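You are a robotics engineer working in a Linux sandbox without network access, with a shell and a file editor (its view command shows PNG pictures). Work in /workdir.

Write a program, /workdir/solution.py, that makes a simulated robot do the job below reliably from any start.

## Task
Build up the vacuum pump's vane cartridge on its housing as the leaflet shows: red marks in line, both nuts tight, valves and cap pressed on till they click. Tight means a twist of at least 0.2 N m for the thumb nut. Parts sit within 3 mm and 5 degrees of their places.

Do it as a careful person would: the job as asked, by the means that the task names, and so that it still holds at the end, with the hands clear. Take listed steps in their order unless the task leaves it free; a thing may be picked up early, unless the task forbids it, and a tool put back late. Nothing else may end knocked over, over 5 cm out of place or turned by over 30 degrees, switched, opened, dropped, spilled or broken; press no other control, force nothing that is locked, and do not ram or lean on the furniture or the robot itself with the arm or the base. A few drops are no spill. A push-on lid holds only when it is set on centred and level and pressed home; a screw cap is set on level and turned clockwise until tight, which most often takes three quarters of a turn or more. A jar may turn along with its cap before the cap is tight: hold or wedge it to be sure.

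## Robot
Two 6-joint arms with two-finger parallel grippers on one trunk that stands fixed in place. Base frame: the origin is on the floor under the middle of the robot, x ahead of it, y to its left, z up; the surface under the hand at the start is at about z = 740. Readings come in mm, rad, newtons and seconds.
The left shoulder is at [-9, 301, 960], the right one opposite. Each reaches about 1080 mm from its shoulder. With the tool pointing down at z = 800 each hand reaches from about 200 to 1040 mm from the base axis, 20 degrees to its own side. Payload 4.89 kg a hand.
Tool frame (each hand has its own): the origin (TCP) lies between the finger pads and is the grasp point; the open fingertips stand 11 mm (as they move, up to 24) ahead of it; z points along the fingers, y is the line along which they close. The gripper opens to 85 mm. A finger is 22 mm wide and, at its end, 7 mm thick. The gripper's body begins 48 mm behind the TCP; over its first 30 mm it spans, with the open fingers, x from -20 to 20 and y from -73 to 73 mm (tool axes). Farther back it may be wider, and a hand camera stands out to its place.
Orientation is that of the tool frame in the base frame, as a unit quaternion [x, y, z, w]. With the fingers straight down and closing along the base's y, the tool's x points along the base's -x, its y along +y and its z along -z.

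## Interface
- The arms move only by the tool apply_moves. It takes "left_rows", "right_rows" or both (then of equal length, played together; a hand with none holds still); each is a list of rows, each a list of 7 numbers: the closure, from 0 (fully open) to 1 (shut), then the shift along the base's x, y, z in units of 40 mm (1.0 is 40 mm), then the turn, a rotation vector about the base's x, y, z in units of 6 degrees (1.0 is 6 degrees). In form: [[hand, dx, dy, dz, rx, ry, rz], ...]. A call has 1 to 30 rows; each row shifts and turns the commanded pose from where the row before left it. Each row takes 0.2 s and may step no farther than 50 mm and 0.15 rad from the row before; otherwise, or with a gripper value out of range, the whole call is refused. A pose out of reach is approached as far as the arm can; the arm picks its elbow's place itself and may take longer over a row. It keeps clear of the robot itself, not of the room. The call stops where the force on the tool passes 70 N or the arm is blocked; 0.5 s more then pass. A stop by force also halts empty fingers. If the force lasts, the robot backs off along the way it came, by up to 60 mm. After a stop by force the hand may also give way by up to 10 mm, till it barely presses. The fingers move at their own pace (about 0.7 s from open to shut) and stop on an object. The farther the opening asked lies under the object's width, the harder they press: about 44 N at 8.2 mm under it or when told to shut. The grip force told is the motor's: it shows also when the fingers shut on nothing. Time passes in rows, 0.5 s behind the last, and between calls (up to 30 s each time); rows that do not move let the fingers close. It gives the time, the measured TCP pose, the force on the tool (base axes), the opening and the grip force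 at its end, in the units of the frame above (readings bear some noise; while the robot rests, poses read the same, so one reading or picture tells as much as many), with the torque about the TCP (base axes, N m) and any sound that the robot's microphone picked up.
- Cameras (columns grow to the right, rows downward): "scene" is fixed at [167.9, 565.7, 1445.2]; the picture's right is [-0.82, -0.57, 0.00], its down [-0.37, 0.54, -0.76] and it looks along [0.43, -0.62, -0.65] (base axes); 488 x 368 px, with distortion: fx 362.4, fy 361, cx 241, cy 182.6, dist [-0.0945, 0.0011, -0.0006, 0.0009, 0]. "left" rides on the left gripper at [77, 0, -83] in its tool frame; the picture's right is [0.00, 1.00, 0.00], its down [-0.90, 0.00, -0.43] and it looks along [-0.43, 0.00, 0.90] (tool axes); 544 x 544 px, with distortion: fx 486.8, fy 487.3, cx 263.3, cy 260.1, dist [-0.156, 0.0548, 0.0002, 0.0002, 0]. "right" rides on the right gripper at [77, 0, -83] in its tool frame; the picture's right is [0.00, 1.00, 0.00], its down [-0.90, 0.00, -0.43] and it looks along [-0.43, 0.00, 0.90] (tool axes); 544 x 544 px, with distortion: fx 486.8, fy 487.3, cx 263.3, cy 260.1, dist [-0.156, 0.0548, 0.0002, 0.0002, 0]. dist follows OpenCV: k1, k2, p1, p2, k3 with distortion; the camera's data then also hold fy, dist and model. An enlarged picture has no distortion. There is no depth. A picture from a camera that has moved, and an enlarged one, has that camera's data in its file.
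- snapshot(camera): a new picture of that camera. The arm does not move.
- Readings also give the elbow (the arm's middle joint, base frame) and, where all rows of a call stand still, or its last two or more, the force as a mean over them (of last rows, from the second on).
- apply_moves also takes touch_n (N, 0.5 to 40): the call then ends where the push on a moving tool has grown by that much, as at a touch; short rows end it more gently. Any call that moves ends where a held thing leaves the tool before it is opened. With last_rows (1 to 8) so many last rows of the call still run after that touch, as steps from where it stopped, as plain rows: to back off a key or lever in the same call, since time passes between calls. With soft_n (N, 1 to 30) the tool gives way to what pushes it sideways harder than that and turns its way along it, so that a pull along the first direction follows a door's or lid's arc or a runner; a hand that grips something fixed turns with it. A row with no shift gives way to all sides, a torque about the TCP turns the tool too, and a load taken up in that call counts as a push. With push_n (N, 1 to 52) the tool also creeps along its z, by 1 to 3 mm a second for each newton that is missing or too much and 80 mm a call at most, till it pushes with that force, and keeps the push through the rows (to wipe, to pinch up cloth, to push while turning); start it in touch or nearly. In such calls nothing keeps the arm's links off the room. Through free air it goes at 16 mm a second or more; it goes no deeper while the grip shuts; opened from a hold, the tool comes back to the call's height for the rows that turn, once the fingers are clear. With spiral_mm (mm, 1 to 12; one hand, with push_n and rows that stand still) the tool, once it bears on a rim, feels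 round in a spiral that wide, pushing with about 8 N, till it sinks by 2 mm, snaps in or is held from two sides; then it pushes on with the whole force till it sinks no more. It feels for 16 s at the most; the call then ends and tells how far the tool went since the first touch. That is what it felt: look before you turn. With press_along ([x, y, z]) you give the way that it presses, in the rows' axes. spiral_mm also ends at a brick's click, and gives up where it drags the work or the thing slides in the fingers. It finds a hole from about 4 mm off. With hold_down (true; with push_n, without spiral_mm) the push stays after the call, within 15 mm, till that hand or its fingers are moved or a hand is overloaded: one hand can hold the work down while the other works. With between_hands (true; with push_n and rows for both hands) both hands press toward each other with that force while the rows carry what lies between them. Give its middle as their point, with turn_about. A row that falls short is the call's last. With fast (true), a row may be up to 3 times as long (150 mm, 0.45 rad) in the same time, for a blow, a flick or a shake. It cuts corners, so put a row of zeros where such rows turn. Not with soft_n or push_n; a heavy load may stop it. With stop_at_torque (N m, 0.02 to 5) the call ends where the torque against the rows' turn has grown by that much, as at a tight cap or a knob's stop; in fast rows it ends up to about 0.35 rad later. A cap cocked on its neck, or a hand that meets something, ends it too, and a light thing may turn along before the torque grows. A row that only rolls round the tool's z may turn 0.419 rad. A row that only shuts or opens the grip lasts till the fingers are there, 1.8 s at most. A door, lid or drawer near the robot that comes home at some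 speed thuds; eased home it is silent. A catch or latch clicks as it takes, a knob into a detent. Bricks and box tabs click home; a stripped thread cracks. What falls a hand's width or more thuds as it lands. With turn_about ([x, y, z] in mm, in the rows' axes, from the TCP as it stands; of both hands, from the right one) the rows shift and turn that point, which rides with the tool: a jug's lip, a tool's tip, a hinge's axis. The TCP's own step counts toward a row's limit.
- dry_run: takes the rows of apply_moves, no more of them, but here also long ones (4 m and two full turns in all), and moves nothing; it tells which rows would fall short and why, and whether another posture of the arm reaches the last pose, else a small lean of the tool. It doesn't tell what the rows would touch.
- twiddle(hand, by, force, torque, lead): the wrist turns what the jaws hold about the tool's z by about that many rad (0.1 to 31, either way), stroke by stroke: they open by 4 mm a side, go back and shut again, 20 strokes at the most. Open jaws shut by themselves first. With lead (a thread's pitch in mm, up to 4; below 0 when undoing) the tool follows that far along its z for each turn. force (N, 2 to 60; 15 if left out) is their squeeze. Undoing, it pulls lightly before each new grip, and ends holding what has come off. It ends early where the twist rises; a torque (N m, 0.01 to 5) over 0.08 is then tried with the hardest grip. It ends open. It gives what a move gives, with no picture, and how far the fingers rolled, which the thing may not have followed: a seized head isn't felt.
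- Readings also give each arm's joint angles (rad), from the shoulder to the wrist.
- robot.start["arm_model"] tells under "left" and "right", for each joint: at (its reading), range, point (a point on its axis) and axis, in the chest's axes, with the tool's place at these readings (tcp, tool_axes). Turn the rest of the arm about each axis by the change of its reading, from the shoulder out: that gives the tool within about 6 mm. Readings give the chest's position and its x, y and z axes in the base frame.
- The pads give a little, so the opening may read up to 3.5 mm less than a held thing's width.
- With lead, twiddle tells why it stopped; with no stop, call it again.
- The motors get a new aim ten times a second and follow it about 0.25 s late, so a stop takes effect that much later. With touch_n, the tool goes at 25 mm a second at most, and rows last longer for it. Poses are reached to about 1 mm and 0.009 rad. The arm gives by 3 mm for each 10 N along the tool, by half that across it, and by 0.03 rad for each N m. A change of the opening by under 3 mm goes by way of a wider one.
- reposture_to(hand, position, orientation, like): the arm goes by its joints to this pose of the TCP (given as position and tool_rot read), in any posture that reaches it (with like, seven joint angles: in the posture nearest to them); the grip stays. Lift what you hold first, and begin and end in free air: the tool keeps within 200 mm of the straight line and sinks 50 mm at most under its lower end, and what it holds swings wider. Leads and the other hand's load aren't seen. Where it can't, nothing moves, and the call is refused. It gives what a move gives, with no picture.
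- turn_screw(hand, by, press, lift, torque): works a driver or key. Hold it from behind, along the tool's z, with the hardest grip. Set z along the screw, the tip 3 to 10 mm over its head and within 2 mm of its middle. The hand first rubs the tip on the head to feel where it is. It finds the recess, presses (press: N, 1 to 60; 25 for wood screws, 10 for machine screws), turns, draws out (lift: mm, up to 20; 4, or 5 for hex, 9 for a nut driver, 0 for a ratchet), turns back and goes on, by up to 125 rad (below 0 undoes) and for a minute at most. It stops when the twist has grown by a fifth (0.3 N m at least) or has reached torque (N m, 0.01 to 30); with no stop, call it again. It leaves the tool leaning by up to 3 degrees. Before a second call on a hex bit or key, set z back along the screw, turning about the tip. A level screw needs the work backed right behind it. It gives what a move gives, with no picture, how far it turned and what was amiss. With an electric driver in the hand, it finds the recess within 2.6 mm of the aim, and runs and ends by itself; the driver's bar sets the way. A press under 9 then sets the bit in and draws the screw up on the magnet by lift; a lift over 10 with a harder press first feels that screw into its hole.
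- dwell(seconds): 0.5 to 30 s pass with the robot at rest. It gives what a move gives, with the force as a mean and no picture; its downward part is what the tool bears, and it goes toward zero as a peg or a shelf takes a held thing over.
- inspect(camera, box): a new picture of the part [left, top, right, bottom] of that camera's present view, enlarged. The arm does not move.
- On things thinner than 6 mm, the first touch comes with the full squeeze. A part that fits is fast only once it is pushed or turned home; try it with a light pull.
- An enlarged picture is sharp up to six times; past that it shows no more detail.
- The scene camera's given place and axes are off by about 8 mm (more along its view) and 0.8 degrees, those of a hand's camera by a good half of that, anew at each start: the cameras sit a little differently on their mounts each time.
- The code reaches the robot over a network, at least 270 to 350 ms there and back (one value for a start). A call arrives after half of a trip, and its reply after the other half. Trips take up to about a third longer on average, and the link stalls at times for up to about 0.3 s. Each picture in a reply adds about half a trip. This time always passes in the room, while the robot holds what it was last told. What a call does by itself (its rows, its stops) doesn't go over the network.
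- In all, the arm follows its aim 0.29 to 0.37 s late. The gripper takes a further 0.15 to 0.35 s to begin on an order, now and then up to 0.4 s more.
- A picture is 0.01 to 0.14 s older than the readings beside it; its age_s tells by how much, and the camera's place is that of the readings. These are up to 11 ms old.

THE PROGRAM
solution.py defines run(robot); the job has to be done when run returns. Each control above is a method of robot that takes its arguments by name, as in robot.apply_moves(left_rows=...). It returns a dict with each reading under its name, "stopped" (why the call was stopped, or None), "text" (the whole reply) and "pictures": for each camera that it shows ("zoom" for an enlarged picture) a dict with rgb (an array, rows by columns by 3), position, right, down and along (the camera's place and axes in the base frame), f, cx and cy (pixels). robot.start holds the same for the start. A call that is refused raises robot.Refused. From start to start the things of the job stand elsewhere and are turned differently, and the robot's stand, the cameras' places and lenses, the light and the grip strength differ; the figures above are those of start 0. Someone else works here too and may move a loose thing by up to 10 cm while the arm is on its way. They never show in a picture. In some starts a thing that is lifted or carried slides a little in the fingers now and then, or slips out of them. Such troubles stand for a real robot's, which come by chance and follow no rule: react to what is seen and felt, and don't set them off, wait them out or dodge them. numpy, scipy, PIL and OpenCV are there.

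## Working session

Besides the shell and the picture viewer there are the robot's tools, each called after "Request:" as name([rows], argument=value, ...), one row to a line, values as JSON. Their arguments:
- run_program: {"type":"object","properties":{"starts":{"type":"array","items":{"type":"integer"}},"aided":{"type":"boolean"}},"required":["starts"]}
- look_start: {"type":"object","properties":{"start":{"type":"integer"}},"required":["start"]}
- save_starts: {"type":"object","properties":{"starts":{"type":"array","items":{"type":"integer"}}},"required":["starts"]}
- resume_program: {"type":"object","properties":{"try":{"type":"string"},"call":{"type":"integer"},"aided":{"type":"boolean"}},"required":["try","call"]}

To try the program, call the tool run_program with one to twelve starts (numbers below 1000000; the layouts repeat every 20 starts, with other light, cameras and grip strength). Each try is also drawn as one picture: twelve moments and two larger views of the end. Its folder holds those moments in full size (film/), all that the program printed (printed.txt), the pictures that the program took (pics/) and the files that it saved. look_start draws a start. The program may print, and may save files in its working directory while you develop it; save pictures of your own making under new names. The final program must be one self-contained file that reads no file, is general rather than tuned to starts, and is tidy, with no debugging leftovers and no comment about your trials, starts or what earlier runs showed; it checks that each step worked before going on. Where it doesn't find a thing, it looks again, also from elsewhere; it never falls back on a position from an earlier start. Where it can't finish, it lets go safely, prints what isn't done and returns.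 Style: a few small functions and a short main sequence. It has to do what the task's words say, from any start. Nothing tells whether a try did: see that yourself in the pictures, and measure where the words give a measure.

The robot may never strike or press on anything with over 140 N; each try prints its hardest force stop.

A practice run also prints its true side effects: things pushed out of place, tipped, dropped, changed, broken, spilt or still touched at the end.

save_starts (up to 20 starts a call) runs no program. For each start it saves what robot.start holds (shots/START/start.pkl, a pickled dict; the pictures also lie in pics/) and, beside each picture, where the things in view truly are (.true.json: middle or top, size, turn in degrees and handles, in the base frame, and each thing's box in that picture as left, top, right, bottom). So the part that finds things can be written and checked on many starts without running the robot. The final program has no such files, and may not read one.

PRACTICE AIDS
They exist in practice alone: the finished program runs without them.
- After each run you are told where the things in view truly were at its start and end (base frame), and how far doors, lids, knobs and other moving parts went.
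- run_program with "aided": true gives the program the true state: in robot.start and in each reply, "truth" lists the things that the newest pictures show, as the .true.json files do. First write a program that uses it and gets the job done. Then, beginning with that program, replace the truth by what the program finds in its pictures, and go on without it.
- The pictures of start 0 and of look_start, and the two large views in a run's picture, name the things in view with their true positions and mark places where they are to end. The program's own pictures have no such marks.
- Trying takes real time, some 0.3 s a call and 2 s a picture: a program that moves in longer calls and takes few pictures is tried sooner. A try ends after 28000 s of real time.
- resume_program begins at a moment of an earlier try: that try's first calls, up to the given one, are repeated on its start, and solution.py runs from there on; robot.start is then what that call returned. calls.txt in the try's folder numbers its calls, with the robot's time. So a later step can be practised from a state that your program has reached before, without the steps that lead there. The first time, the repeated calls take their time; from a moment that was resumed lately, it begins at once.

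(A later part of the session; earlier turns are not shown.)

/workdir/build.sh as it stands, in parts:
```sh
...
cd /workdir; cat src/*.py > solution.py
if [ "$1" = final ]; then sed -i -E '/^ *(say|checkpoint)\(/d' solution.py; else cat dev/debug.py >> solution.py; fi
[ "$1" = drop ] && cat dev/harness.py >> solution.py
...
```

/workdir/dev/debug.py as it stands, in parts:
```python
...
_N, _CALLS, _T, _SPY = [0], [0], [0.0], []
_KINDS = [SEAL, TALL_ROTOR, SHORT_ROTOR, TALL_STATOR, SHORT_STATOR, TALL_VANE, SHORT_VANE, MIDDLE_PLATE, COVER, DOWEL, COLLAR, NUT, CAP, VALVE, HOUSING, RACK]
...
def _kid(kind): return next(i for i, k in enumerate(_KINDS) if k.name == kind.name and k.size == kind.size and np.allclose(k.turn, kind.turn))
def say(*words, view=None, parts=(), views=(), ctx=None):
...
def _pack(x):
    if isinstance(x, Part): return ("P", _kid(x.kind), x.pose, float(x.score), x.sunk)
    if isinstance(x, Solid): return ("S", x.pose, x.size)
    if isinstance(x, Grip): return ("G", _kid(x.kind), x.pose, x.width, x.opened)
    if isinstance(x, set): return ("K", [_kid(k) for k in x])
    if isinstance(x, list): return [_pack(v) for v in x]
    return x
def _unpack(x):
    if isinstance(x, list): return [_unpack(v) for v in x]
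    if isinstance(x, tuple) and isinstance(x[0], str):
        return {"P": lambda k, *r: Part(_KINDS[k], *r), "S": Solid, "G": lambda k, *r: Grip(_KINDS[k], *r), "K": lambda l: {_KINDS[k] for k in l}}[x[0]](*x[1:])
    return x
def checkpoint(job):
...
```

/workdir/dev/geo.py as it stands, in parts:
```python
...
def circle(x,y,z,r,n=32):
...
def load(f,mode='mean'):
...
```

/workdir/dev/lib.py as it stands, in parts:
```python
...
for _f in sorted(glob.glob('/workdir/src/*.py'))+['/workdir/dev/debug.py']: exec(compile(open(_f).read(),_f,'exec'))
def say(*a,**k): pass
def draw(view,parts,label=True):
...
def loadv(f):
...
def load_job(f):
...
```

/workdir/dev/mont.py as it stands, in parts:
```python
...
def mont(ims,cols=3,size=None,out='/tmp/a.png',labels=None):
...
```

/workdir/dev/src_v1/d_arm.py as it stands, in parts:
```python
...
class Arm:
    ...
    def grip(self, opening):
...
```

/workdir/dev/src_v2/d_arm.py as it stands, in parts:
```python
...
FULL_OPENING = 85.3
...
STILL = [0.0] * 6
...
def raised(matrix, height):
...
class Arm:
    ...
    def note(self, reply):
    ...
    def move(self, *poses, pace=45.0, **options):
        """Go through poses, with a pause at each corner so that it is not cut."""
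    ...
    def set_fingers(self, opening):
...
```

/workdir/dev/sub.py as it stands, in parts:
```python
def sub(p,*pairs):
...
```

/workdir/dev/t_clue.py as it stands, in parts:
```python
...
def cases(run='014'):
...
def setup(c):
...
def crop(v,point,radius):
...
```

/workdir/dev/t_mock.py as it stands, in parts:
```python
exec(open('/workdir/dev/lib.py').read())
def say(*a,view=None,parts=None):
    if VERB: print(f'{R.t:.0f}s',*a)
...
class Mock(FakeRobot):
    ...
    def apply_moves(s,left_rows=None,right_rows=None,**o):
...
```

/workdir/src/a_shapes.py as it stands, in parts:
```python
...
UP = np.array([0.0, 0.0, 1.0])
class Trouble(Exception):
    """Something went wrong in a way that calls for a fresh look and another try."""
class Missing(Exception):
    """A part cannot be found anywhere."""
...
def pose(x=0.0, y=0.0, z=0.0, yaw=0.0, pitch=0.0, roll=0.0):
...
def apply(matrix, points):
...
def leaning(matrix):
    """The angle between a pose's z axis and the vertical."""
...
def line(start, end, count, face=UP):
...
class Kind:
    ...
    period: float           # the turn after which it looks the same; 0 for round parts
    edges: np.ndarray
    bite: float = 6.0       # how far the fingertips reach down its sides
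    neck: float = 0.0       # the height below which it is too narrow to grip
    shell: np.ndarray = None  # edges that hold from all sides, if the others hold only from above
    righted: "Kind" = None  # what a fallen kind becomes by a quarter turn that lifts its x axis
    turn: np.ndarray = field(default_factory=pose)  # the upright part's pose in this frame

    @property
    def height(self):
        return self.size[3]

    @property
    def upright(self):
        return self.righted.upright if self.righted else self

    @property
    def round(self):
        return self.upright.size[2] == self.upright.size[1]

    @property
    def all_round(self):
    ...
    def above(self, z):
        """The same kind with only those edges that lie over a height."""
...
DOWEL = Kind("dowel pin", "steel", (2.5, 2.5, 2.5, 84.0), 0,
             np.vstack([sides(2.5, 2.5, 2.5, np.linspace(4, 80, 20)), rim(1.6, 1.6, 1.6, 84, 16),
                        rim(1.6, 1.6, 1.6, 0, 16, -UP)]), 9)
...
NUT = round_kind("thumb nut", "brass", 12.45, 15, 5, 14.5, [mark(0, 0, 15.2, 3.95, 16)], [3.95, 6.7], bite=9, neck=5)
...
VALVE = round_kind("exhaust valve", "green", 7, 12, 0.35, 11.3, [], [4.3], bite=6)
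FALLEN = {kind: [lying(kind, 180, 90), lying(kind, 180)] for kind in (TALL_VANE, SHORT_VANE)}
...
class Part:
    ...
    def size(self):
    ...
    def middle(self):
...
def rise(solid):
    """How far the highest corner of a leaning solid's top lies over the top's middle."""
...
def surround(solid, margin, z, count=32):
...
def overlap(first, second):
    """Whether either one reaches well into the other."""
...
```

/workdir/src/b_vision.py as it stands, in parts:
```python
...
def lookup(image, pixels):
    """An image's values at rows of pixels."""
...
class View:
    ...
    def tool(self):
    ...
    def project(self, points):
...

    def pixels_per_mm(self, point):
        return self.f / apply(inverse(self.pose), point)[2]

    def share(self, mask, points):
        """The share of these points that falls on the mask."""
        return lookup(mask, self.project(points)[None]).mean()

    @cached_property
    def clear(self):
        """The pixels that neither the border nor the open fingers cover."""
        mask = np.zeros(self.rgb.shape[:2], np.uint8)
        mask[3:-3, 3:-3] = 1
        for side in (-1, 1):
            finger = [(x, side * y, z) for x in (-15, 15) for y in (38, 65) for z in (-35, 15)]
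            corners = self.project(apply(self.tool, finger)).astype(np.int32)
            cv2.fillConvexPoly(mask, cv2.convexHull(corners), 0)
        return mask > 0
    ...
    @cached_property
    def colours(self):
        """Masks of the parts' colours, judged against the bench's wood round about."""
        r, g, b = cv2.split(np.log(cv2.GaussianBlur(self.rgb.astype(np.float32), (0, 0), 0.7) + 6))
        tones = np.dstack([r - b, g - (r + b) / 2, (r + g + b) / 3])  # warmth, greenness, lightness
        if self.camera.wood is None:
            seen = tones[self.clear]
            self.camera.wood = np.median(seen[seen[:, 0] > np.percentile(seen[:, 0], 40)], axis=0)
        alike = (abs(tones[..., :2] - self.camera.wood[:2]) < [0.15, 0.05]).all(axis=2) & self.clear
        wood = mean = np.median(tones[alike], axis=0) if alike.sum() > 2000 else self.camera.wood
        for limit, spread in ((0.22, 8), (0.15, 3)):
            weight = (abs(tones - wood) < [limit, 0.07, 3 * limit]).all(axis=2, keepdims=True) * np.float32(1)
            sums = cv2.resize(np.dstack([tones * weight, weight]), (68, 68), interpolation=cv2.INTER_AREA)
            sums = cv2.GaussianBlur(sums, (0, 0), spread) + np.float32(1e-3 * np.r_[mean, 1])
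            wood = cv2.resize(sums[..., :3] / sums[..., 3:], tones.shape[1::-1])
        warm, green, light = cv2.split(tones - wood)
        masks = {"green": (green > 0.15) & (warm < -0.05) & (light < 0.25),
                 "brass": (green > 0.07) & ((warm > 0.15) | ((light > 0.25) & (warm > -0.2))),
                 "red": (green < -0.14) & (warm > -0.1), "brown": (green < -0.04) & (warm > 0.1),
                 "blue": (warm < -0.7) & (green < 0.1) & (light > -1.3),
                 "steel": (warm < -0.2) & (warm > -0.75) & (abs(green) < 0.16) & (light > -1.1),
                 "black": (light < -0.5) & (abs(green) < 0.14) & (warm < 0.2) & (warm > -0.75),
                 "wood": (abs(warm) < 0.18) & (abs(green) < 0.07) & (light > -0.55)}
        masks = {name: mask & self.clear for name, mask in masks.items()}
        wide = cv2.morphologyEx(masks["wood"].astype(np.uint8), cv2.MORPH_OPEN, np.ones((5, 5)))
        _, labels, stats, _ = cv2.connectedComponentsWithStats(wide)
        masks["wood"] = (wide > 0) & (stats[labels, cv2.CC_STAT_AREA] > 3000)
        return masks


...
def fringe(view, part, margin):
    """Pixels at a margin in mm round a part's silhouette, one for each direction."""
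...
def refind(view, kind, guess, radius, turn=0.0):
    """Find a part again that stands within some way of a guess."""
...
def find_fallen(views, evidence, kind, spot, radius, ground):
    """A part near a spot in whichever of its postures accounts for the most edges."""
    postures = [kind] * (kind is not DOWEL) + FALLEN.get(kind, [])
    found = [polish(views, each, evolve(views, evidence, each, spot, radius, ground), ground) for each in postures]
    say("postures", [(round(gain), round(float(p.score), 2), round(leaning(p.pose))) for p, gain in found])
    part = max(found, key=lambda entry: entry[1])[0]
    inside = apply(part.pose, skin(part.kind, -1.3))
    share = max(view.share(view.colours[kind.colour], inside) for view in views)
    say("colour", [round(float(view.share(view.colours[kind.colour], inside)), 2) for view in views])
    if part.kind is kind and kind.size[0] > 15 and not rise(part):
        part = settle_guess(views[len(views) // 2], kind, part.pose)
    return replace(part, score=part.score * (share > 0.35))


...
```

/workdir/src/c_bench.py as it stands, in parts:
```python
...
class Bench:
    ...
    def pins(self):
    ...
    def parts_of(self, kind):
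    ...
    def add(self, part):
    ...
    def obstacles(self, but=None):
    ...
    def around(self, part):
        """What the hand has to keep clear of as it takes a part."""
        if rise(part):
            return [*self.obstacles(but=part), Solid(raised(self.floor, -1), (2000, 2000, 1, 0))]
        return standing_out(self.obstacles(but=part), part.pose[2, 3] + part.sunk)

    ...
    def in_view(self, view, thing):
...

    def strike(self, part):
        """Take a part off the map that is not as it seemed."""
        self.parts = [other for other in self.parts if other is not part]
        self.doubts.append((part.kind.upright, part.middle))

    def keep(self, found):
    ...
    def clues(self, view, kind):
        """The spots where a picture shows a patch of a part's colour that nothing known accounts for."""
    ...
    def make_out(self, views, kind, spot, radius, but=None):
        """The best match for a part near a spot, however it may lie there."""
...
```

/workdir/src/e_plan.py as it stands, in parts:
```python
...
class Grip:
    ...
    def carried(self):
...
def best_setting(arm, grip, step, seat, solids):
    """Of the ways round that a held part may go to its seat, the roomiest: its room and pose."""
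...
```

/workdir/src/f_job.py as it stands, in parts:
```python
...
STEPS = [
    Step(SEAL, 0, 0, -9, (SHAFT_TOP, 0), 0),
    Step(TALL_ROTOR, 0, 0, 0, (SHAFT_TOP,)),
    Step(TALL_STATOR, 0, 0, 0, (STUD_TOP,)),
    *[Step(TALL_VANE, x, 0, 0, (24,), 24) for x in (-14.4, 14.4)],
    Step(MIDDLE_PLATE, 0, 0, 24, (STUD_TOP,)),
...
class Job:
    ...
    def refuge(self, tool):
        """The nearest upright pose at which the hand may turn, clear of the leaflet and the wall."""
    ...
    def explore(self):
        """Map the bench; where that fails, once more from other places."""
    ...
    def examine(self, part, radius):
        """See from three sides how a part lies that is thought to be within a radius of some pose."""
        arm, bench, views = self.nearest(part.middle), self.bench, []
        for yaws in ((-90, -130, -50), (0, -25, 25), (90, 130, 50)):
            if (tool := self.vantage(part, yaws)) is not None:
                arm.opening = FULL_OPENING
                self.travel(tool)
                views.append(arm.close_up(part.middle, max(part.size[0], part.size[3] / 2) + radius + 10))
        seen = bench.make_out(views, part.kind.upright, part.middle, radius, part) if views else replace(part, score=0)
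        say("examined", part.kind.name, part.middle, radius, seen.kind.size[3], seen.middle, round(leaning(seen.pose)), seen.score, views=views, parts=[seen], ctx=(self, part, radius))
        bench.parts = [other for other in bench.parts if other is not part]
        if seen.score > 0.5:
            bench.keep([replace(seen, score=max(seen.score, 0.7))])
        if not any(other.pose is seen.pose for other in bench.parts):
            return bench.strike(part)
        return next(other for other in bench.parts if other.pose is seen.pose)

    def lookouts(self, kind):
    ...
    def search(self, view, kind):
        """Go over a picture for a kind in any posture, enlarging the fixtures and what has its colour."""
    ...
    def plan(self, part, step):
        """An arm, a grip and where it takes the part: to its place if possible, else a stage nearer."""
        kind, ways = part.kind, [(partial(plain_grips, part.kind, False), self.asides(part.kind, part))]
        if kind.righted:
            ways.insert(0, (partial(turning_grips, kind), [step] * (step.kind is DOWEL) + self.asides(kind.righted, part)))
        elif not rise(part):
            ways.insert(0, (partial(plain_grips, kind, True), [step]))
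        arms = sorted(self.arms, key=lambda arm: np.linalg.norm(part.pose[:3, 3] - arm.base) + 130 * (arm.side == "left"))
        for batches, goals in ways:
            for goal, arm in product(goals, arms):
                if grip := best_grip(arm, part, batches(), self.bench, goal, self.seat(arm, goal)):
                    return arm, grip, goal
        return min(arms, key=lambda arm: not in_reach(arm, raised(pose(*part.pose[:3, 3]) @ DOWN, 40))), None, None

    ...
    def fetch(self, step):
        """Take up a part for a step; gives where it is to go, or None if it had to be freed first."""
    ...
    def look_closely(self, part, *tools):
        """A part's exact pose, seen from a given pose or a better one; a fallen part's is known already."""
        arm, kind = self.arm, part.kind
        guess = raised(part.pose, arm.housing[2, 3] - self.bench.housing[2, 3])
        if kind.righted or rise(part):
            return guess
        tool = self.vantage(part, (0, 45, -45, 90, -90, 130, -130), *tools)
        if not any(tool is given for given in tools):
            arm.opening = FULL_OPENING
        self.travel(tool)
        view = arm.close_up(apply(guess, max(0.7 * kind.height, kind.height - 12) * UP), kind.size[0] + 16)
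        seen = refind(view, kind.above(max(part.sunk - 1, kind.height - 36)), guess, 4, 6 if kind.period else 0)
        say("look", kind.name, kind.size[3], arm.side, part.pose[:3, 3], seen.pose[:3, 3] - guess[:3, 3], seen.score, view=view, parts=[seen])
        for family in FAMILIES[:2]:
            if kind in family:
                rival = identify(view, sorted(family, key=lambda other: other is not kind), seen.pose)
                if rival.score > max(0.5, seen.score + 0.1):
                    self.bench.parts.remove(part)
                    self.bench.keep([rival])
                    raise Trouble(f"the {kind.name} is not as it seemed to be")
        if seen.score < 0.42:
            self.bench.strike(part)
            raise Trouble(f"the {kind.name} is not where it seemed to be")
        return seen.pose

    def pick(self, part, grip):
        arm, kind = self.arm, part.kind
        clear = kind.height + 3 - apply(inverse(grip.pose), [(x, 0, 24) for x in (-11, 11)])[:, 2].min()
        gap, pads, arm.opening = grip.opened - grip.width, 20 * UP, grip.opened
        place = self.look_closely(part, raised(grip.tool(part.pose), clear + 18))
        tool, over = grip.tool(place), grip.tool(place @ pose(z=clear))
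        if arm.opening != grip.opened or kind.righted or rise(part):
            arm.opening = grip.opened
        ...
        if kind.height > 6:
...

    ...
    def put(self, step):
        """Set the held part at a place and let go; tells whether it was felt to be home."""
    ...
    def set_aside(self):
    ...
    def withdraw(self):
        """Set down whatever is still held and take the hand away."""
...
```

```bash
cd /workdir; export OMP_NUM_THREADS=1 OPENBLAS_NUM_THREADS=1; python3 - <<'E'
exec(open('dev/sub.py').read())
sub('src/a_shapes.py','''    @property
    def body(self):''','''    @property
    def tilted(self):
        return rise(self) > 0.4

    @property
    def body(self):''')
sub('src/b_vision.py','and not rise(part):','and not part.tilted:')
sub('src/c_bench.py','        if rise(part):','        if part.tilted:',
'''    def strike(self, part):
        """Take a part off the map that is not as it seemed."""
        self.parts = [other for other in self.parts if other is not part]
        self.doubts.append((part.kind.upright, part.middle))
''','''    def forget(self, part, doubt=False):
        self.parts = [other for other in self.parts if other is not part]
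        self.doubts += [(part.kind.upright, part.middle)] * doubt
''')
sub('src/f_job.py','elif not rise(part):','elif not part.tilted:','        if kind.righted or rise(part):','        if kind.righted or part.tilted:',
'or kind.righted or rise(part):','or kind.righted or part.tilted:',
'''        bench.parts = [other for other in bench.parts if other is not part]
        if seen.score > 0.5:
            bench.keep([replace(seen, score=max(seen.score, 0.7))])
        if not any(other.pose is seen.pose for other in bench.parts):
            return bench.strike(part)
        return next(other for other in bench.parts if other.pose is seen.pose)
''','''        bench.forget(part, doubt=seen.score < 0.5)
        if seen.score >= 0.5:
            bench.keep([seen := replace(seen, score=max(seen.score, 0.7))])
        return seen if seen in bench.parts else None
''',
'''                    self.bench.parts.remove(part)
                    self.bench.keep''','''                    self.bench.forget(part)
                    self.bench.keep''',
'''            self.bench.strike(part)
            raise Trouble(f"the {kind''','''            self.bench.forget(part, doubt=True)
            raise Trouble(f"the {kind''',
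'''            self.bench.strike(part)
''','''            self.bench.forget(part, doubt=True)
''',
'''        self.bench.parts.remove(part)
        arm.opening = 0.0''','''        self.bench.forget(part)
        arm.opening = 0.0''',
'''        self.bench.parts.remove(part)
''','''        self.bench.forget(part)
''')
sub('dev/debug.py','''    if isinstance(x, list): return [_pack(v) for v in x]
''','''    if isinstance(x, list): return [_pack(v) for v in x]
    if isinstance(x, tuple) and isinstance(x[0], Kind): return ("D", _kid(x[0]), x[1])
''','"K": lambda l:','"D": lambda k, at: (_KINDS[k], at), "K": lambda l:')
sub('dev/t_mock.py','def say(*a,view=None,parts=None):','def say(*a,**k):')
E
cat > dev/harness.py <<'E'

# ---- dev only: drop parts on purpose and try to stand them up again
def _truth(name):
    return [(t["centre"], t.get("tilt")) for t in (_SPY[0].truth or []) if t["name"] == name]
def _drop(job, step, rng):
    arm = job.arm
    _, seat = best_setting(arm, arm.held, step, job.seat(arm, step), job.bench.obstacles())
    start, end = job.above(arm.tool), job.above(arm.held.tool(seat))
    rows, at = [], arm.tool
    for p in (start, job.refuge(start), job.refuge(end)):
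        if not np.allclose(at, p, rtol=0, atol=[0.02, 0.02, 0.02, 3]): rows += arm.rows(at, p, 45) + [STILL]; at = p
    k = int(rng.integers(2 if step.kind is DOWEL else 1, 6)); rows = (rows + [STILL] * 10)[:k + 2] + [STILL] * 2
    g = [arm.opening] * k + [arm.held.width + 4] * 4
    arm.note(job.robot.apply_moves(**{arm.side + "_rows": [[float(v) for v in (1 - w / FULL_OPENING, *r)] for w, r in zip(g, rows)]}))
    arm.held = None; say("DROPPED", step.kind.name, k, arm.tool[:3, 3])
def _run(robot):
    job = Job(robot); job.explore(); b = job.bench
    rng = np.random.default_rng(int(robot.start["left_position"][0] * 10))
    picks = list(rng.permutation(TESTS))
    for i in picks:
        if _T[0] > LIMIT: break
        step = STEPS[i]; checkpoint(job); say("== TEST", step.kind.name); t0 = _T[0]
        b.built = b.built[:1]
        b.bumps, b.doubts, b.upset = [], [], set()
        job.todo = [s for s in STEPS if s.kind is not step.kind] + [step] * max(1, len(b.parts_of(step.kind)))
        dropped, troubled, result, others = False, False, "FAILED", []
        _pick, _locate = Job.pick, Job.locate
        class Ready(Exception): pass
        def locate(self, kind):
            part = _locate(self, kind)
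            mine = [p for p in b.parts_of(kind) if not any(overlap(p, o) for o in others)]
            if dropped and not mine: raise Missing("only its sibling is found")
            return max(mine, key=lambda p: p.score) if dropped else part
        def pick(self, part, grip):
            if dropped and grip.carried.kind is step.kind and not grip.turned and (leaning(grip.pose) < 1 and not part.tilted):
                self.arm.opening = grip.opened; tool = grip.tool(part.pose)
                self.look_closely(part, raised(tool, part.kind.bite + 21)); raise Ready()
            _pick(self, part, grip)
        Job.pick, Job.locate = pick, locate
        for attempt in range(10):
            try:
                if _T[0] - t0 > 450 or _T[0] > LIMIT + 250: result = "TIMEOUT"; break
                if troubled:
                    if not job.arm.held: job.arm.set_fingers(max(job.arm.opening, job.arm.width + 5))
                    job.arm.move(job.above(job.arm.tool))
                    if job.arm.held: job.set_aside()
                troubled = False
                goal = job.fetch(step)
                if goal and not dropped:
                    others = list(b.parts_of(step.kind)); _drop(job, goal, rng); dropped = troubled = True; b.upset.add(step.kind)
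                elif goal is step: say("could go in directly"); job.set_aside()
                elif goal: job.put(goal)
            except Ready: result = "OK"; break
            except Trouble as trouble:
                print(trouble); troubled = True; b.upset.add(step.kind)
            except Missing as trouble:
                result = "MISSING"; break
            except Exception:
                traceback.print_exc(file=sys.stdout); result = "CRASH"; break
        Job.pick, Job.locate = _pick, _locate
        say("RESULT", step.kind.name, result, int(_T[0] - t0), _truth(step.kind.name))
        try:
            if job.arm.held: job.set_aside()
            job.arm.move(job.above(job.arm.tool))
        except Trouble as trouble: print(trouble)
    job.withdraw()
TESTS, LIMIT = [3, 3, 8, 8, 11, 11, 15, 17, 18, 18], 850
E
python3 dev/t_look.py 'tall vane23' | grep 50/v008; (python3 dev/t_mock.py 9 2>&1 | tail -23) & python3 - <<'E'
exec(open('/workdir/dev/t_look.py').read().split("if __name__")[0])
# pins: present or absent
for r in sorted(glob.glob('runs/014_*')):
    j=load_job(r+'/state_0048.pkl'); b=j.bench; out=[]
    for f in sorted(glob.glob(r+'/v*.pkl')):
        lab,v,_=loadv(f); T=pickle.load(open(f,'rb'))[7]
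        if lab=='search' and v.given_f>600 and np.linalg.norm(v.project(apply(b.rack.pose,10*UP))-272)<60 and len(out)<6:
            for pin in b.pins():
                there=any(t['name']=='dowel pin' and np.hypot(*(t['centre'][:2]-pin.pose[:2,3]))<4 and t['centre'][2]>785 for t in T)
                out.append(f"{'Y' if there else 'n'}{refind(v,DOWEL.above(48),pin.pose,3).score:.2f}")
    print(r[-2:],*out)
E
wait
```

```text
014_start50/v008 tall vane [array([0.04, 0.27])] [-0.08  0.82] 0.77 [0.15 1.08] 0.59
41 Y0.72 Y0.73 Y0.78 Y0.74 Y0.76 Y0.64
42 n0.06 Y0.73 n0.19 Y0.75 n0.04 n0.07
44 Y0.71 Y0.74 Y0.75 Y0.78 Y0.73 Y0.69
46 n0.06 Y0.60 n0.12 Y0.55 n0.14 Y0.65
47 n0.19 Y0.76 n0.00 Y0.80 n0.04 Y0.66
50 Y0.71 Y0.77 Y0.73 Y0.75 Y0.67 Y0.70
52 n0.00 Y0.78 n0.13 Y0.78 n0.00 Y0.71
53 n0.04 Y0.76 n0.00 Y0.74 n0.00 Y0.75
55 Y0.78 Y0.76 Y0.74 Y0.77 Y0.74 Y0.73
58 n0.00 Y0.78 n0.04 Y0.72 n0.15 Y0.65
59 n0.00 Y0.79 n0.09 Y0.72 n0.17 Y0.60
shaft seal right 35s 16 cpu 0.4
tall rotor left 34s 12 cpu 0.5
tall stator right 42s 14 cpu 0.3
tall vane right 29s 11 cpu 1.6
tall vane right 29s 11 cpu 1.5
middle plate right 30s 11 cpu 0.2
short rotor left 30s 12 cpu 0.6
short stator left 31s 11 cpu 0.3
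short vane right 57s 22 cpu 12.6
short vane right 30s 11 cpu 0.3
end cover right 28s 11 cpu 0.2
dowel pin right 28s 11 cpu 0.3
dowel pin right 28s 11 cpu 0.3
spacer collar right 25s 11 cpu 0.3
spacer collar right 25s 11 cpu 0.3
thumb nut right 75s 11 cpu 0.3
thumb nut right 73s 11 cpu 0.3
bearing cap right 29s 12 cpu 0.4
exhaust valve right 25s 12 cpu 5.3
exhaust valve right 27s 12 cpu 11.1
714.0500000000037 245
```

```bash
cd /workdir; export OMP_NUM_THREADS=1 OPENBLAS_NUM_THREADS=1; cat > /tmp/t.py <<'E'
exec(open('/workdir/dev/t_clue.py').read().split("if __name__")[0])
import multiprocessing as mp, itertools
LOG=[]
def say(*a,**k): LOG.append(a[1:])
def one(nc):
    n,c=nc
    j,b,k=setup(c); V=[loadv(f)[1] for f in c['views'][:40]]
    b.doubts=[]
    spots=[np.array(x['centre']) for f in c['views'][:40] for x in pickle.load(open(f,'rb'))[7] if x['name']==k.name]
    spots=[s for s in spots if not any(np.linalg.norm(p.middle[:2]-s[:2])<6 for p in b.parts_of(k)) and s[2]<790]
    if not spots: spots=[s for v in V[:3] for s in b.clues(v,k)]
    if not spots: return
    s=spots[0]; shape=FALLEN[k][0] if k is DOWEL else k; part=Part(shape,pose(*s+[4,-3,0]-shape.height/2*UP))
    V=[v for v in V if b.in_view(v,Part(VALVE,part.pose))]
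    if not V: return
    d=lambda v:(v.pose[:3,3]-s)/np.linalg.norm(v.pose[:3,3]-s)
    best=max(itertools.combinations(V[:16],min(3,len(V))),key=lambda t:sum(np.linalg.norm(d(a)-d(c)) for a,c in itertools.combinations(t,2))+.02*sum(v.pixels_per_mm(s) for v in t))
    R=8+shape.size[0]/2; Z=[crop(v,s,max(shape.size[0],shape.height/2)+R+10) if v.given_f<600 else v for v in best]
    LOG.clear(); t=time.time(); p=b.make_out(Z,k,part.middle,R)
    return f"{n} {c['d'][-2:]} {k.name} {s} -> h{p.kind.size[3]} {p.middle.round(1)} lean {leaning(p.pose):.0f} score {p.score:.2f} {time.time()-t:.0f}s {LOG}",[draw(z,[p],False) for z in (Z*3)[:3]],n
cs=[(n,c) for n,c in enumerate(cases()) if re.search(sys.argv[1],c['name'])]
ims=[];labels=[]
with mp.Pool(2) as P:
    for r in P.imap(one,cs):
        if r: print(r[0],flush=True); ims+=r[1]; labels+=[r[2]]*3
mont(ims,9,210,labels=labels)
E
time python3 /tmp/t.py 'vane|dowel|cap|valve|nut' 2>&1 | cut -c1-250
```

```text
0 41 bearing cap [ 703.43 -213.11  744.87] -> h24.3 [ 699.1 -208.7  752. ] lean 0 score 0.59 3s [([(8, 0.4, 44), (46, 0.59, 0), (-3, 0.33, 42)],), ([0.88, 0.79, 0.71],)]
3 41 tall vane [ 739. -151.  742.] -> h3.9 [ 738.3 -150.6  741.8] lean 0 score 0.67 2s [([(-8, 0.33, 0), (42, 0.67, 0), (1, 0.41, 0)],), ([0.28, 0.53, 0.44],)]
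4 42 bearing cap [ 553.2  -296.53  744.46] -> h12 [ 552.5 -299.2  747.1] lean 8 score 0.51 2s [([(29, 0.58, 25), (10, 0.4, 48), (32, 0.51, 8)],), ([0.88, 0.79],)]
5 42 dowel pin [ 769. -162.  742.] -> h5.0 [ 768.  -162.2  742. ] lean 0 score 0.60 2s [([(38, 0.6, 0)],), ([0.57, 0.74, 0.35],)]
6 42 dowel pin [ 769. -162.  742.] -> h5.0 [ 768.8 -162.5  742.7] lean 2 score 0.51 2s [([(28, 0.51, 2)],), ([0.83, 0.89, 0.92],)]
7 44 short vane [ 603. -187.  742.] -> h3.9 [ 602.7 -186.3  741.7] lean 0 score 0.70 2s [([(2, 0.43, 0), (41, 0.7, 0), (32, 0.65, 63)],), ([0.83, 1.0, 1.0],)]
9 44 bearing cap [533.   9. 752.] -> h24.3 [532.6   8.6 751.9] lean 0 score 0.77 3s [([(2, 0.32, 49), (90, 0.77, 0), (-9, 0.3, 33)],), ([0.88, 0.83, 0.88],)]
13 46 bearing cap [ 540.19 -252.2   744.14] -> h12 [ 540.  -251.4  745.1] lean 0 score 0.61 3s [([(38, 0.64, 0), (8, 0.38, 47), (48, 0.61, 0)],), ([1.0, 0.79],)]
15 46 short vane [ 574. -212.  742.] -> h15.6 [ 571.8 -209.1  747.1] lean 27 score 0.72 2s [([(15, 0.72, 27), (13, 0.66, 0), (12, 0.63, 53)],), ([1.0],)]
16 46 thumb nut [ 697. -348.  747.] -> h15 [ 697.2 -348.2  746.6] lean 0 score 0.71 4s [([(42, 0.61, 4), (4, 0.35, 18), (74, 0.71, 0)],), ([1.0, 1.0, 1.0],)]
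17 46 dowel pin [ 684. -247.  752.] -> h5.0 [ 685.  -246.1  752. ] lean 14 score 0.38 2s [([(9, 0.38, 14)],), ([0.66, 0.58, 0.8],)]
19 47 tall vane [ 728. -241.  746.] -> h12.5 [ 728.3 -241.3  746.2] lean 0 score 0.72 4s [([(43, 0.75, 0), (27, 0.59, 46), (56, 0.72, 0)],), ([0.16, 0.69, 0.69],)]
21 47 short vane [ 812. -291.  748.] -> h15.6 [ 812.5 -291.5  747.7] lean 0 score 0.79 3s [([(35, 0.79, 0), (14, 0.5, 71), (29, 0.71, 13)],), ([1.0, 0.88],)]
22 47 dowel pin [ 691. -265.  742.] -> h5.0 [ 691.1 -265.1  742.4] lean 0 score 0.63 1s [([(43, 0.63, 0)],), ([0.57, 0.85, 0.5],)]
25 50 tall vane [ 729. -168.  744.] -> h12.5 [ 728.  -166.5  744.4] lean 51 score 0.60 3s [([(26, 0.58, 32), (32, 0.6, 11), (34, 0.6, 51)],), ([0.06, 0.69, 0.75],)]
26 50 bearing cap [ 668.7  -175.37  744.57] -> h12 [ 668.  -174.2  745.6] lean 0 score 0.74 2s [([(59, 0.82, 0), (9, 0.39, 51), (68, 0.74, 0)],), ([0.92, 0.83],)]
28 50 dowel pin [ 786. -169.  742.] -> h5.0 [ 785.9 -166.8  742.1] lean 0 score 0.66 1s [([(47, 0.66, 0)],), ([0.84, 0.75, 0.57],)]
31 52 dowel pin [ 821. -148.  751.] -> h5.0 [ 821.4 -147.4  749.9] lean 6 score 0.67 2s [([(44, 0.67, 6)],), ([0.94, 0.82, 0.85],)]
32 52 tall vane [ 750. -248.  746.] -> h12.5 [ 750.4 -247.3  746.1] lean 0 score 0.00 4s [([(7, 0.51, 23), (19, 0.55, 30), (57, 0.75, 0)],), ([0.19, 0.09, 0.34],)]
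33 52 bearing cap [707. -10. 746.] -> h12 [707.6  -9.2 745.9] lean 0 score 0.71 3s [([(28, 0.56, 9), (16, 0.46, 54), (64, 0.71, 0)],), ([0.92, 0.71],)]
34 52 tall vane [ 682. -274.  742.] -> h3.9 [ 682.5 -272.8  741.8] lean 0 score 0.83 3s [([(28, 0.68, 15), (70, 0.83, 0), (52, 0.72, 54)],), ([0.75, 0.72, 0.5],)]
37 53 dowel pin [ 741. -144.  750.] -> h5.0 [ 739.6 -145.4  751.5] lean 11 score 0.55 2s [([(34, 0.55, 11)],), ([0.69, 0.73, 0.97],)]
38 53 tall vane [ 722. -174.  746.] -> h3.9 [ 722.6 -173.3  743.6] lean 8 score 0.71 2s [([(2, 0.44, 0), (44, 0.71, 8), (33, 0.59, 50)],), ([0.25, 0.06, 0.84],)]
40 55 exhaust valve [ 905. -123.  747.] -> h14 [ 905.2 -123.7  746.5] lean 0 score 0.59 3s [([(12, 0.42, 13), (37, 0.59, 0), (-10, 0.31, 0)],), ([0.42, 1.0, 1.0],)]
41 55 short vane [ 588. -153.  742.] -> h3.9 [ 587.9 -154.   741.5] lean 0 score 0.80 2s [([(12, 0.52, 0), (42, 0.8, 0), (24, 0.65, 57)],), ([1.0, 0.92, 1.0],)]
42 55 tall vane [ 828. -206.  764.] -> h23.6 [ 824.3 -209.2  764.7] lean 24 score 0.00 2s [([(20, 0.58, 24), (15, 0.52, 21), (-1, 0.34, 0)],), ([0.0, 0.0, 0.0],)]
44 55 bearing cap [ 715.17 -312.96  744.52] -> h12 [ 714.7 -311.9  745.5] lean 0 score 0.74 2s [([(50, 0.74, 0), (14, 0.43, 52), (39, 0.56, 0)],), ([1.0, 0.88],)]
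45 55 dowel pin [ 836. -145.  750.] -> h5.0 [ 835.9 -147.   751.5] lean 14 score 0.49 2s [([(25, 0.49, 14)],), ([0.81, 0.71, 0.81],)]
46 58 dowel pin [ 623. -312.  742.] -> h5.0 [ 622.6 -311.7  742.4] lean 0 score 0.56 2s [([(41, 0.56, 0)],), ([0.62, 0.75, 0.78],)]
47 58 dowel pin [ 623. -312.  742.] -> h5.0 [ 622.6 -311.5  742.4] lean 0 score 0.65 2s [([(54, 0.65, 0)],), ([0.5, 0.95, 0.94],)]
49 59 dowel pin [ 746. -189.  751.] -> h5.0 [ 746.6 -187.5  750. ] lean 11 score 0.51 1s [([(20, 0.51, 11)],), ([0.56, 0.85, 0.84],)]
real	0m46.870s
user	1m26.928s
sys	0m2.065s
```

View /tmp/a.png

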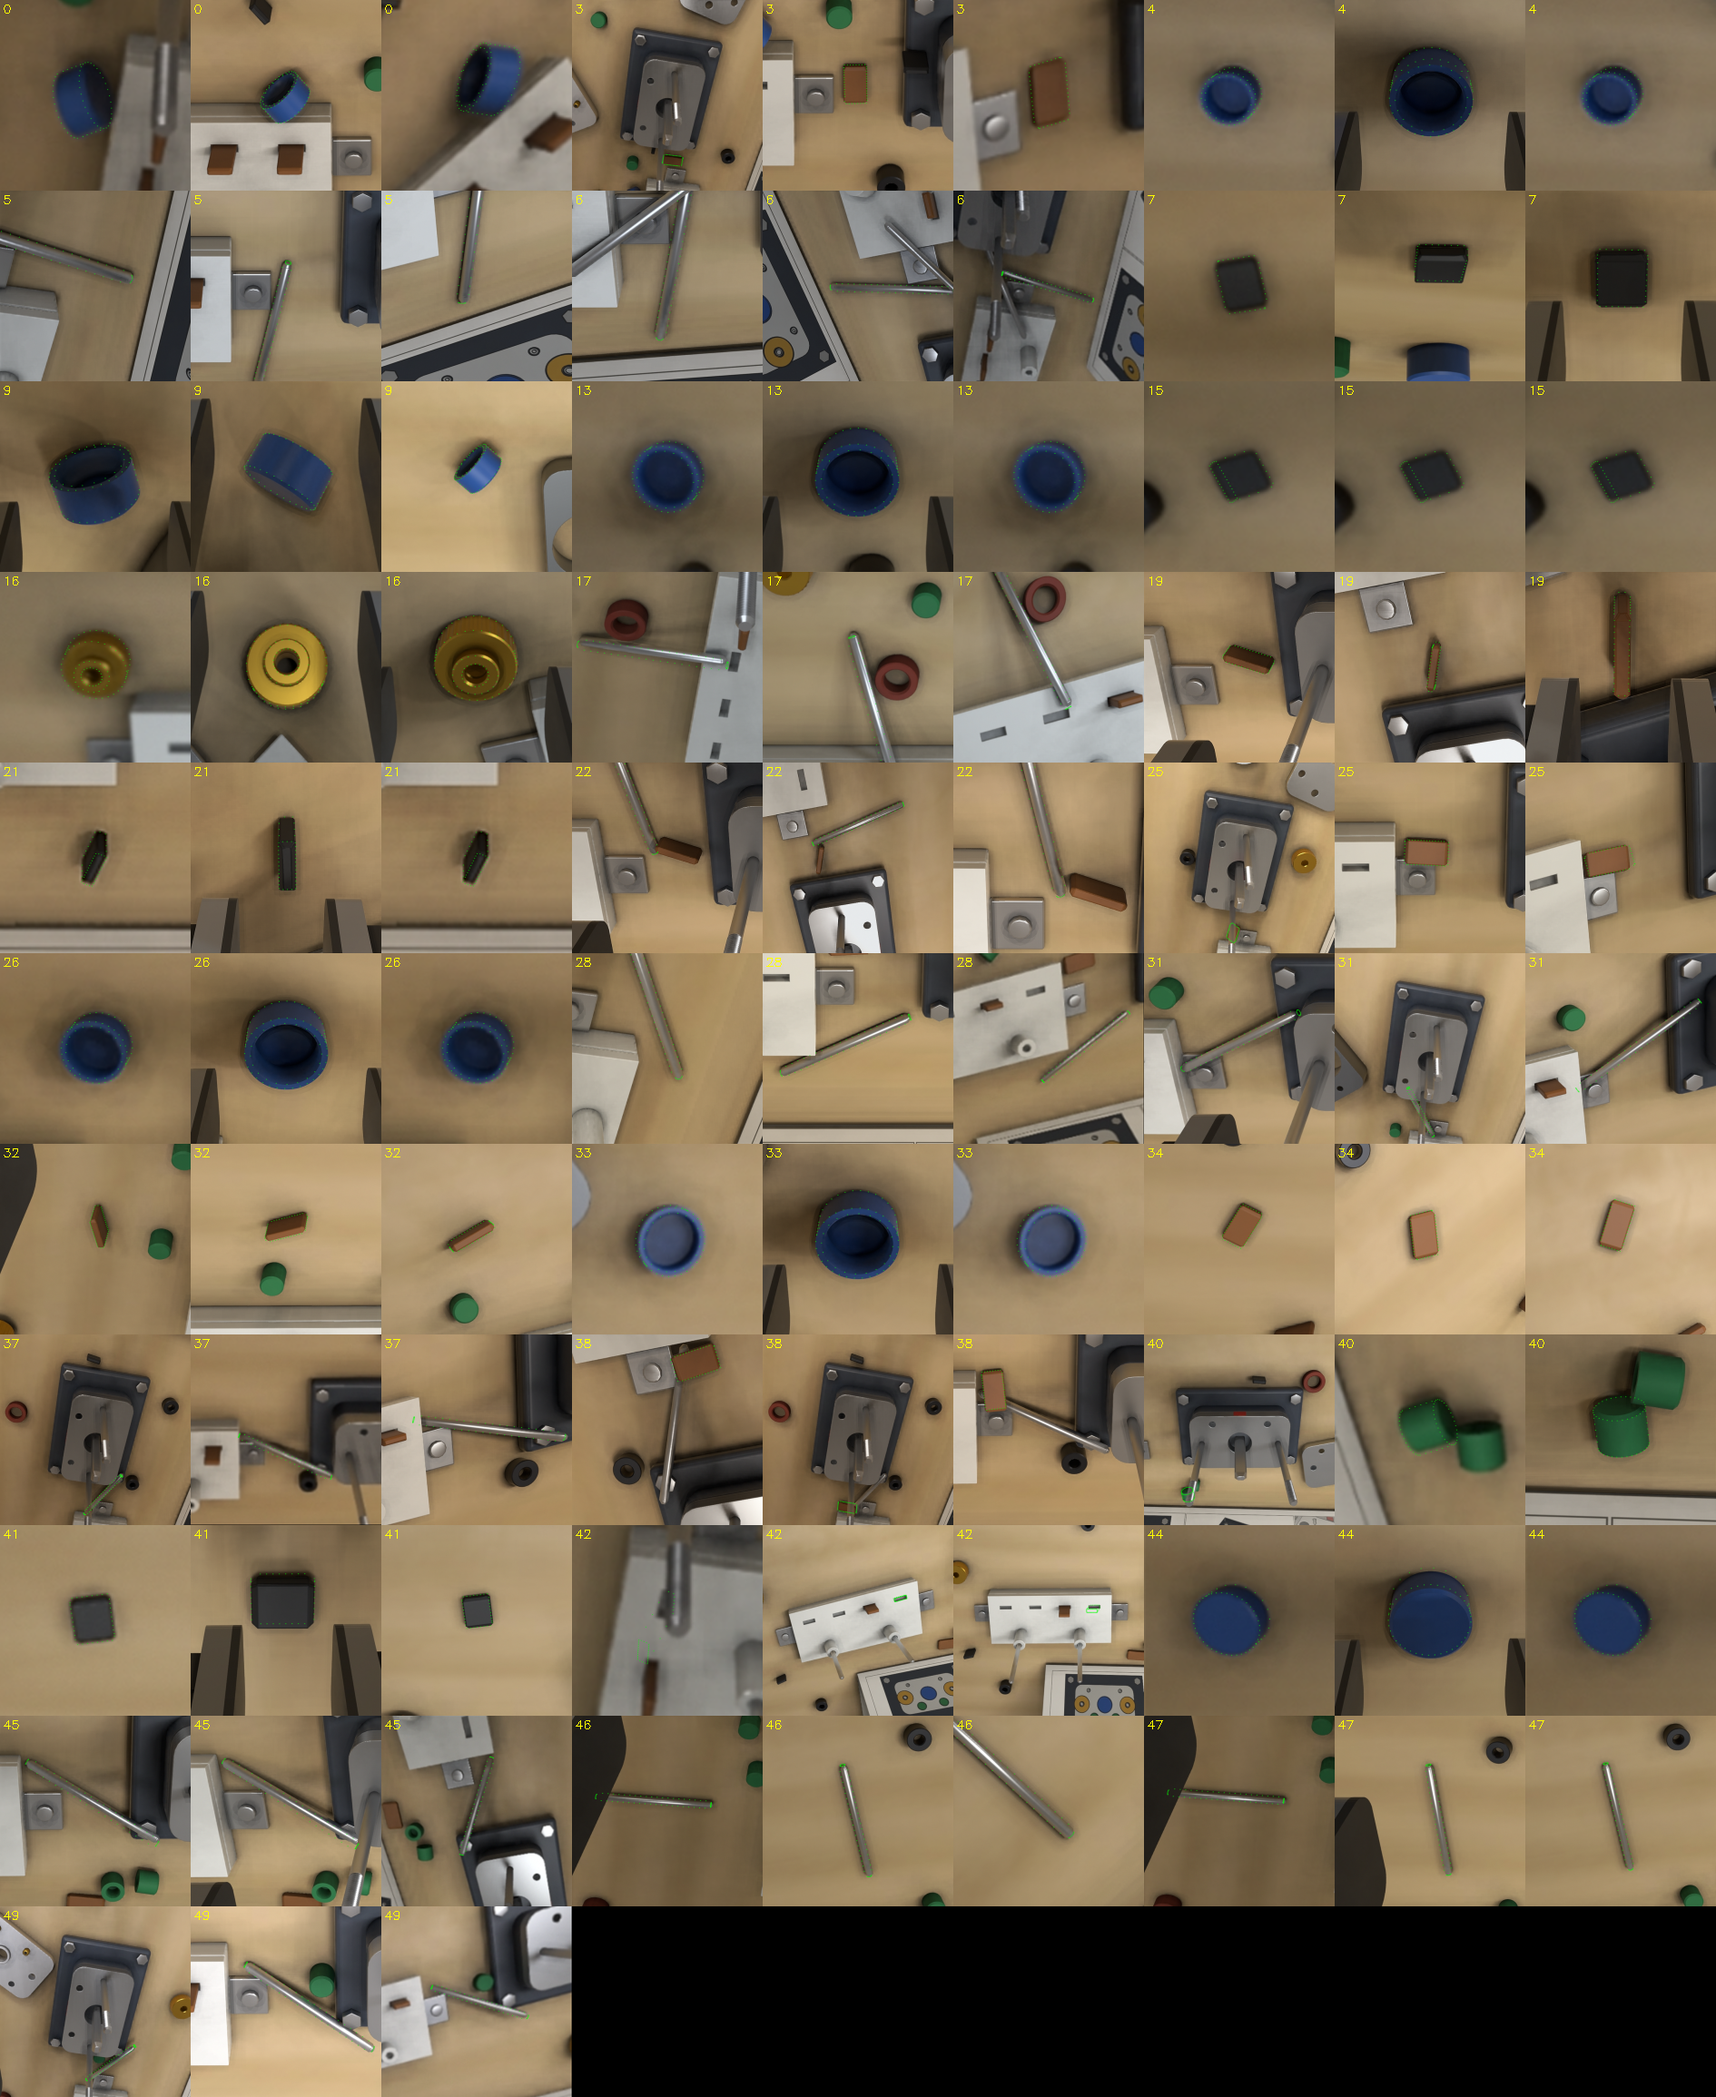

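```bash
cd /workdir; export OMP_NUM_THREADS=1 OPENBLAS_NUM_THREADS=1; cat > /tmp/t2.py <<'E'
exec(open('/workdir/dev/t_clue.py').read().split("if __name__")[0])
import inspect,textwrap
src=open('src/b_vision.py').read(); a=src.index('    @cached_property\n    def colours'); e=src.index('        masks = {"green"')
exec(textwrap.dedent(src[a:e].replace('    @cached_property\n','').replace('def colours','def tones_'))+'    return np.dstack([warm,green,light])\n')
R={'vane':[],'wood':[],'nut':[],'near':[]}
for n,c in enumerate(cases()):
    if c['name']!='tall vane': continue
    j,b,k=setup(c)
    for f in c['views'][:14]:
        v=loadv(f)[1]; T=pickle.load(open(f,'rb'))[7]; t=tones_(v)
        for x in T:
            if x['name']=='tall vane' and x['centre'][2]<755:
                u=v.project(np.array(x['centre'])+[0,0,1])
                if 5<u.min() and u.max()<538 and v.clear[int(u[1]),int(u[0])]: R['vane'].append((n,*t[int(u[1]),int(u[0])]))
        for p in b.parts_of(NUT):
            if b.in_view(v,p): R['nut']+=list(lookup(np.float32(t),v.project(surround(p,-3,14))[None])[0])
        for p in b.parts:
            if b.in_view(v,p): R['near']+=list(lookup(np.float32(t),fringe(v,p,2))[0])
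        R['wood']+=list(t[v.colours['wood']][::500])
V=np.array(R['vane'])
for n in np.unique(V[:,0]): print(n,V[V[:,0]==n,1:].round(2).tolist()[:8])
im=np.full((600,900,3),255,np.uint8)
for name,col,r in (('wood',(0,160,0),1),('near',(255,0,0),1),('nut',(0,200,255),1),('vane',(0,0,255),3)):
    for w,g,l in np.array(R[name])[:,-3:]: cv2.circle(im,(int(300+w*600),int(300-g*1200)),r,col,-1)
cv2.line(im,(360,0),(360,600),(0,0,0)); cv2.line(im,(0,348),(900,348),(0,0,0)); cv2.imwrite('/tmp/a.png',im)
E
python3 /tmp/t2.py
```

```text
3.0 [[0.38, -0.04, -0.43], [0.37, -0.03, -0.37], [0.35, -0.04, -0.42], [0.34, -0.05, -0.29], [0.35, -0.04, -0.41], [0.36, -0.04, -0.25], [0.34, -0.05, -0.35], [0.21, -0.05, -0.3]]
19.0 [[0.61, 0.0, -1.43], [0.51, 0.01, -1.1], [0.51, 0.01, -1.2], [0.66, 0.05, -1.39], [0.48, -0.0, -1.07], [0.49, -0.03, -1.18], [0.23, -0.06, -0.36], [0.22, -0.07, -0.17]]
25.0 [[0.31, -0.05, -0.26], [0.32, -0.05, -0.09], [0.31, -0.06, -0.27], [0.34, -0.06, -0.11], [0.27, -0.07, -0.23], [-0.17, -0.03, -0.08], [-0.15, -0.04, -0.03], [0.15, -0.09, -0.25]]
32.0 [[0.37, -0.03, -0.42], [0.36, -0.05, -0.25], [0.45, -0.02, -0.81]]
34.0 [[0.35, -0.05, -0.42], [0.36, -0.05, -0.42], [0.33, -0.06, -0.25], [0.64, 0.01, -1.25], [0.33, -0.05, -0.46], [0.5, -0.0, -0.93], [0.32, -0.06, -0.27], [0.51, -0.02, -1.04]]
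38.0 [[0.34, -0.05, -0.33], [0.37, -0.04, -0.05], [0.34, -0.05, -0.37], [0.35, -0.05, -0.09], [0.34, -0.05, -0.36], [0.38, -0.04, -0.07], [0.35, -0.05, -0.37], [0.32, -0.04, -0.19]]
```

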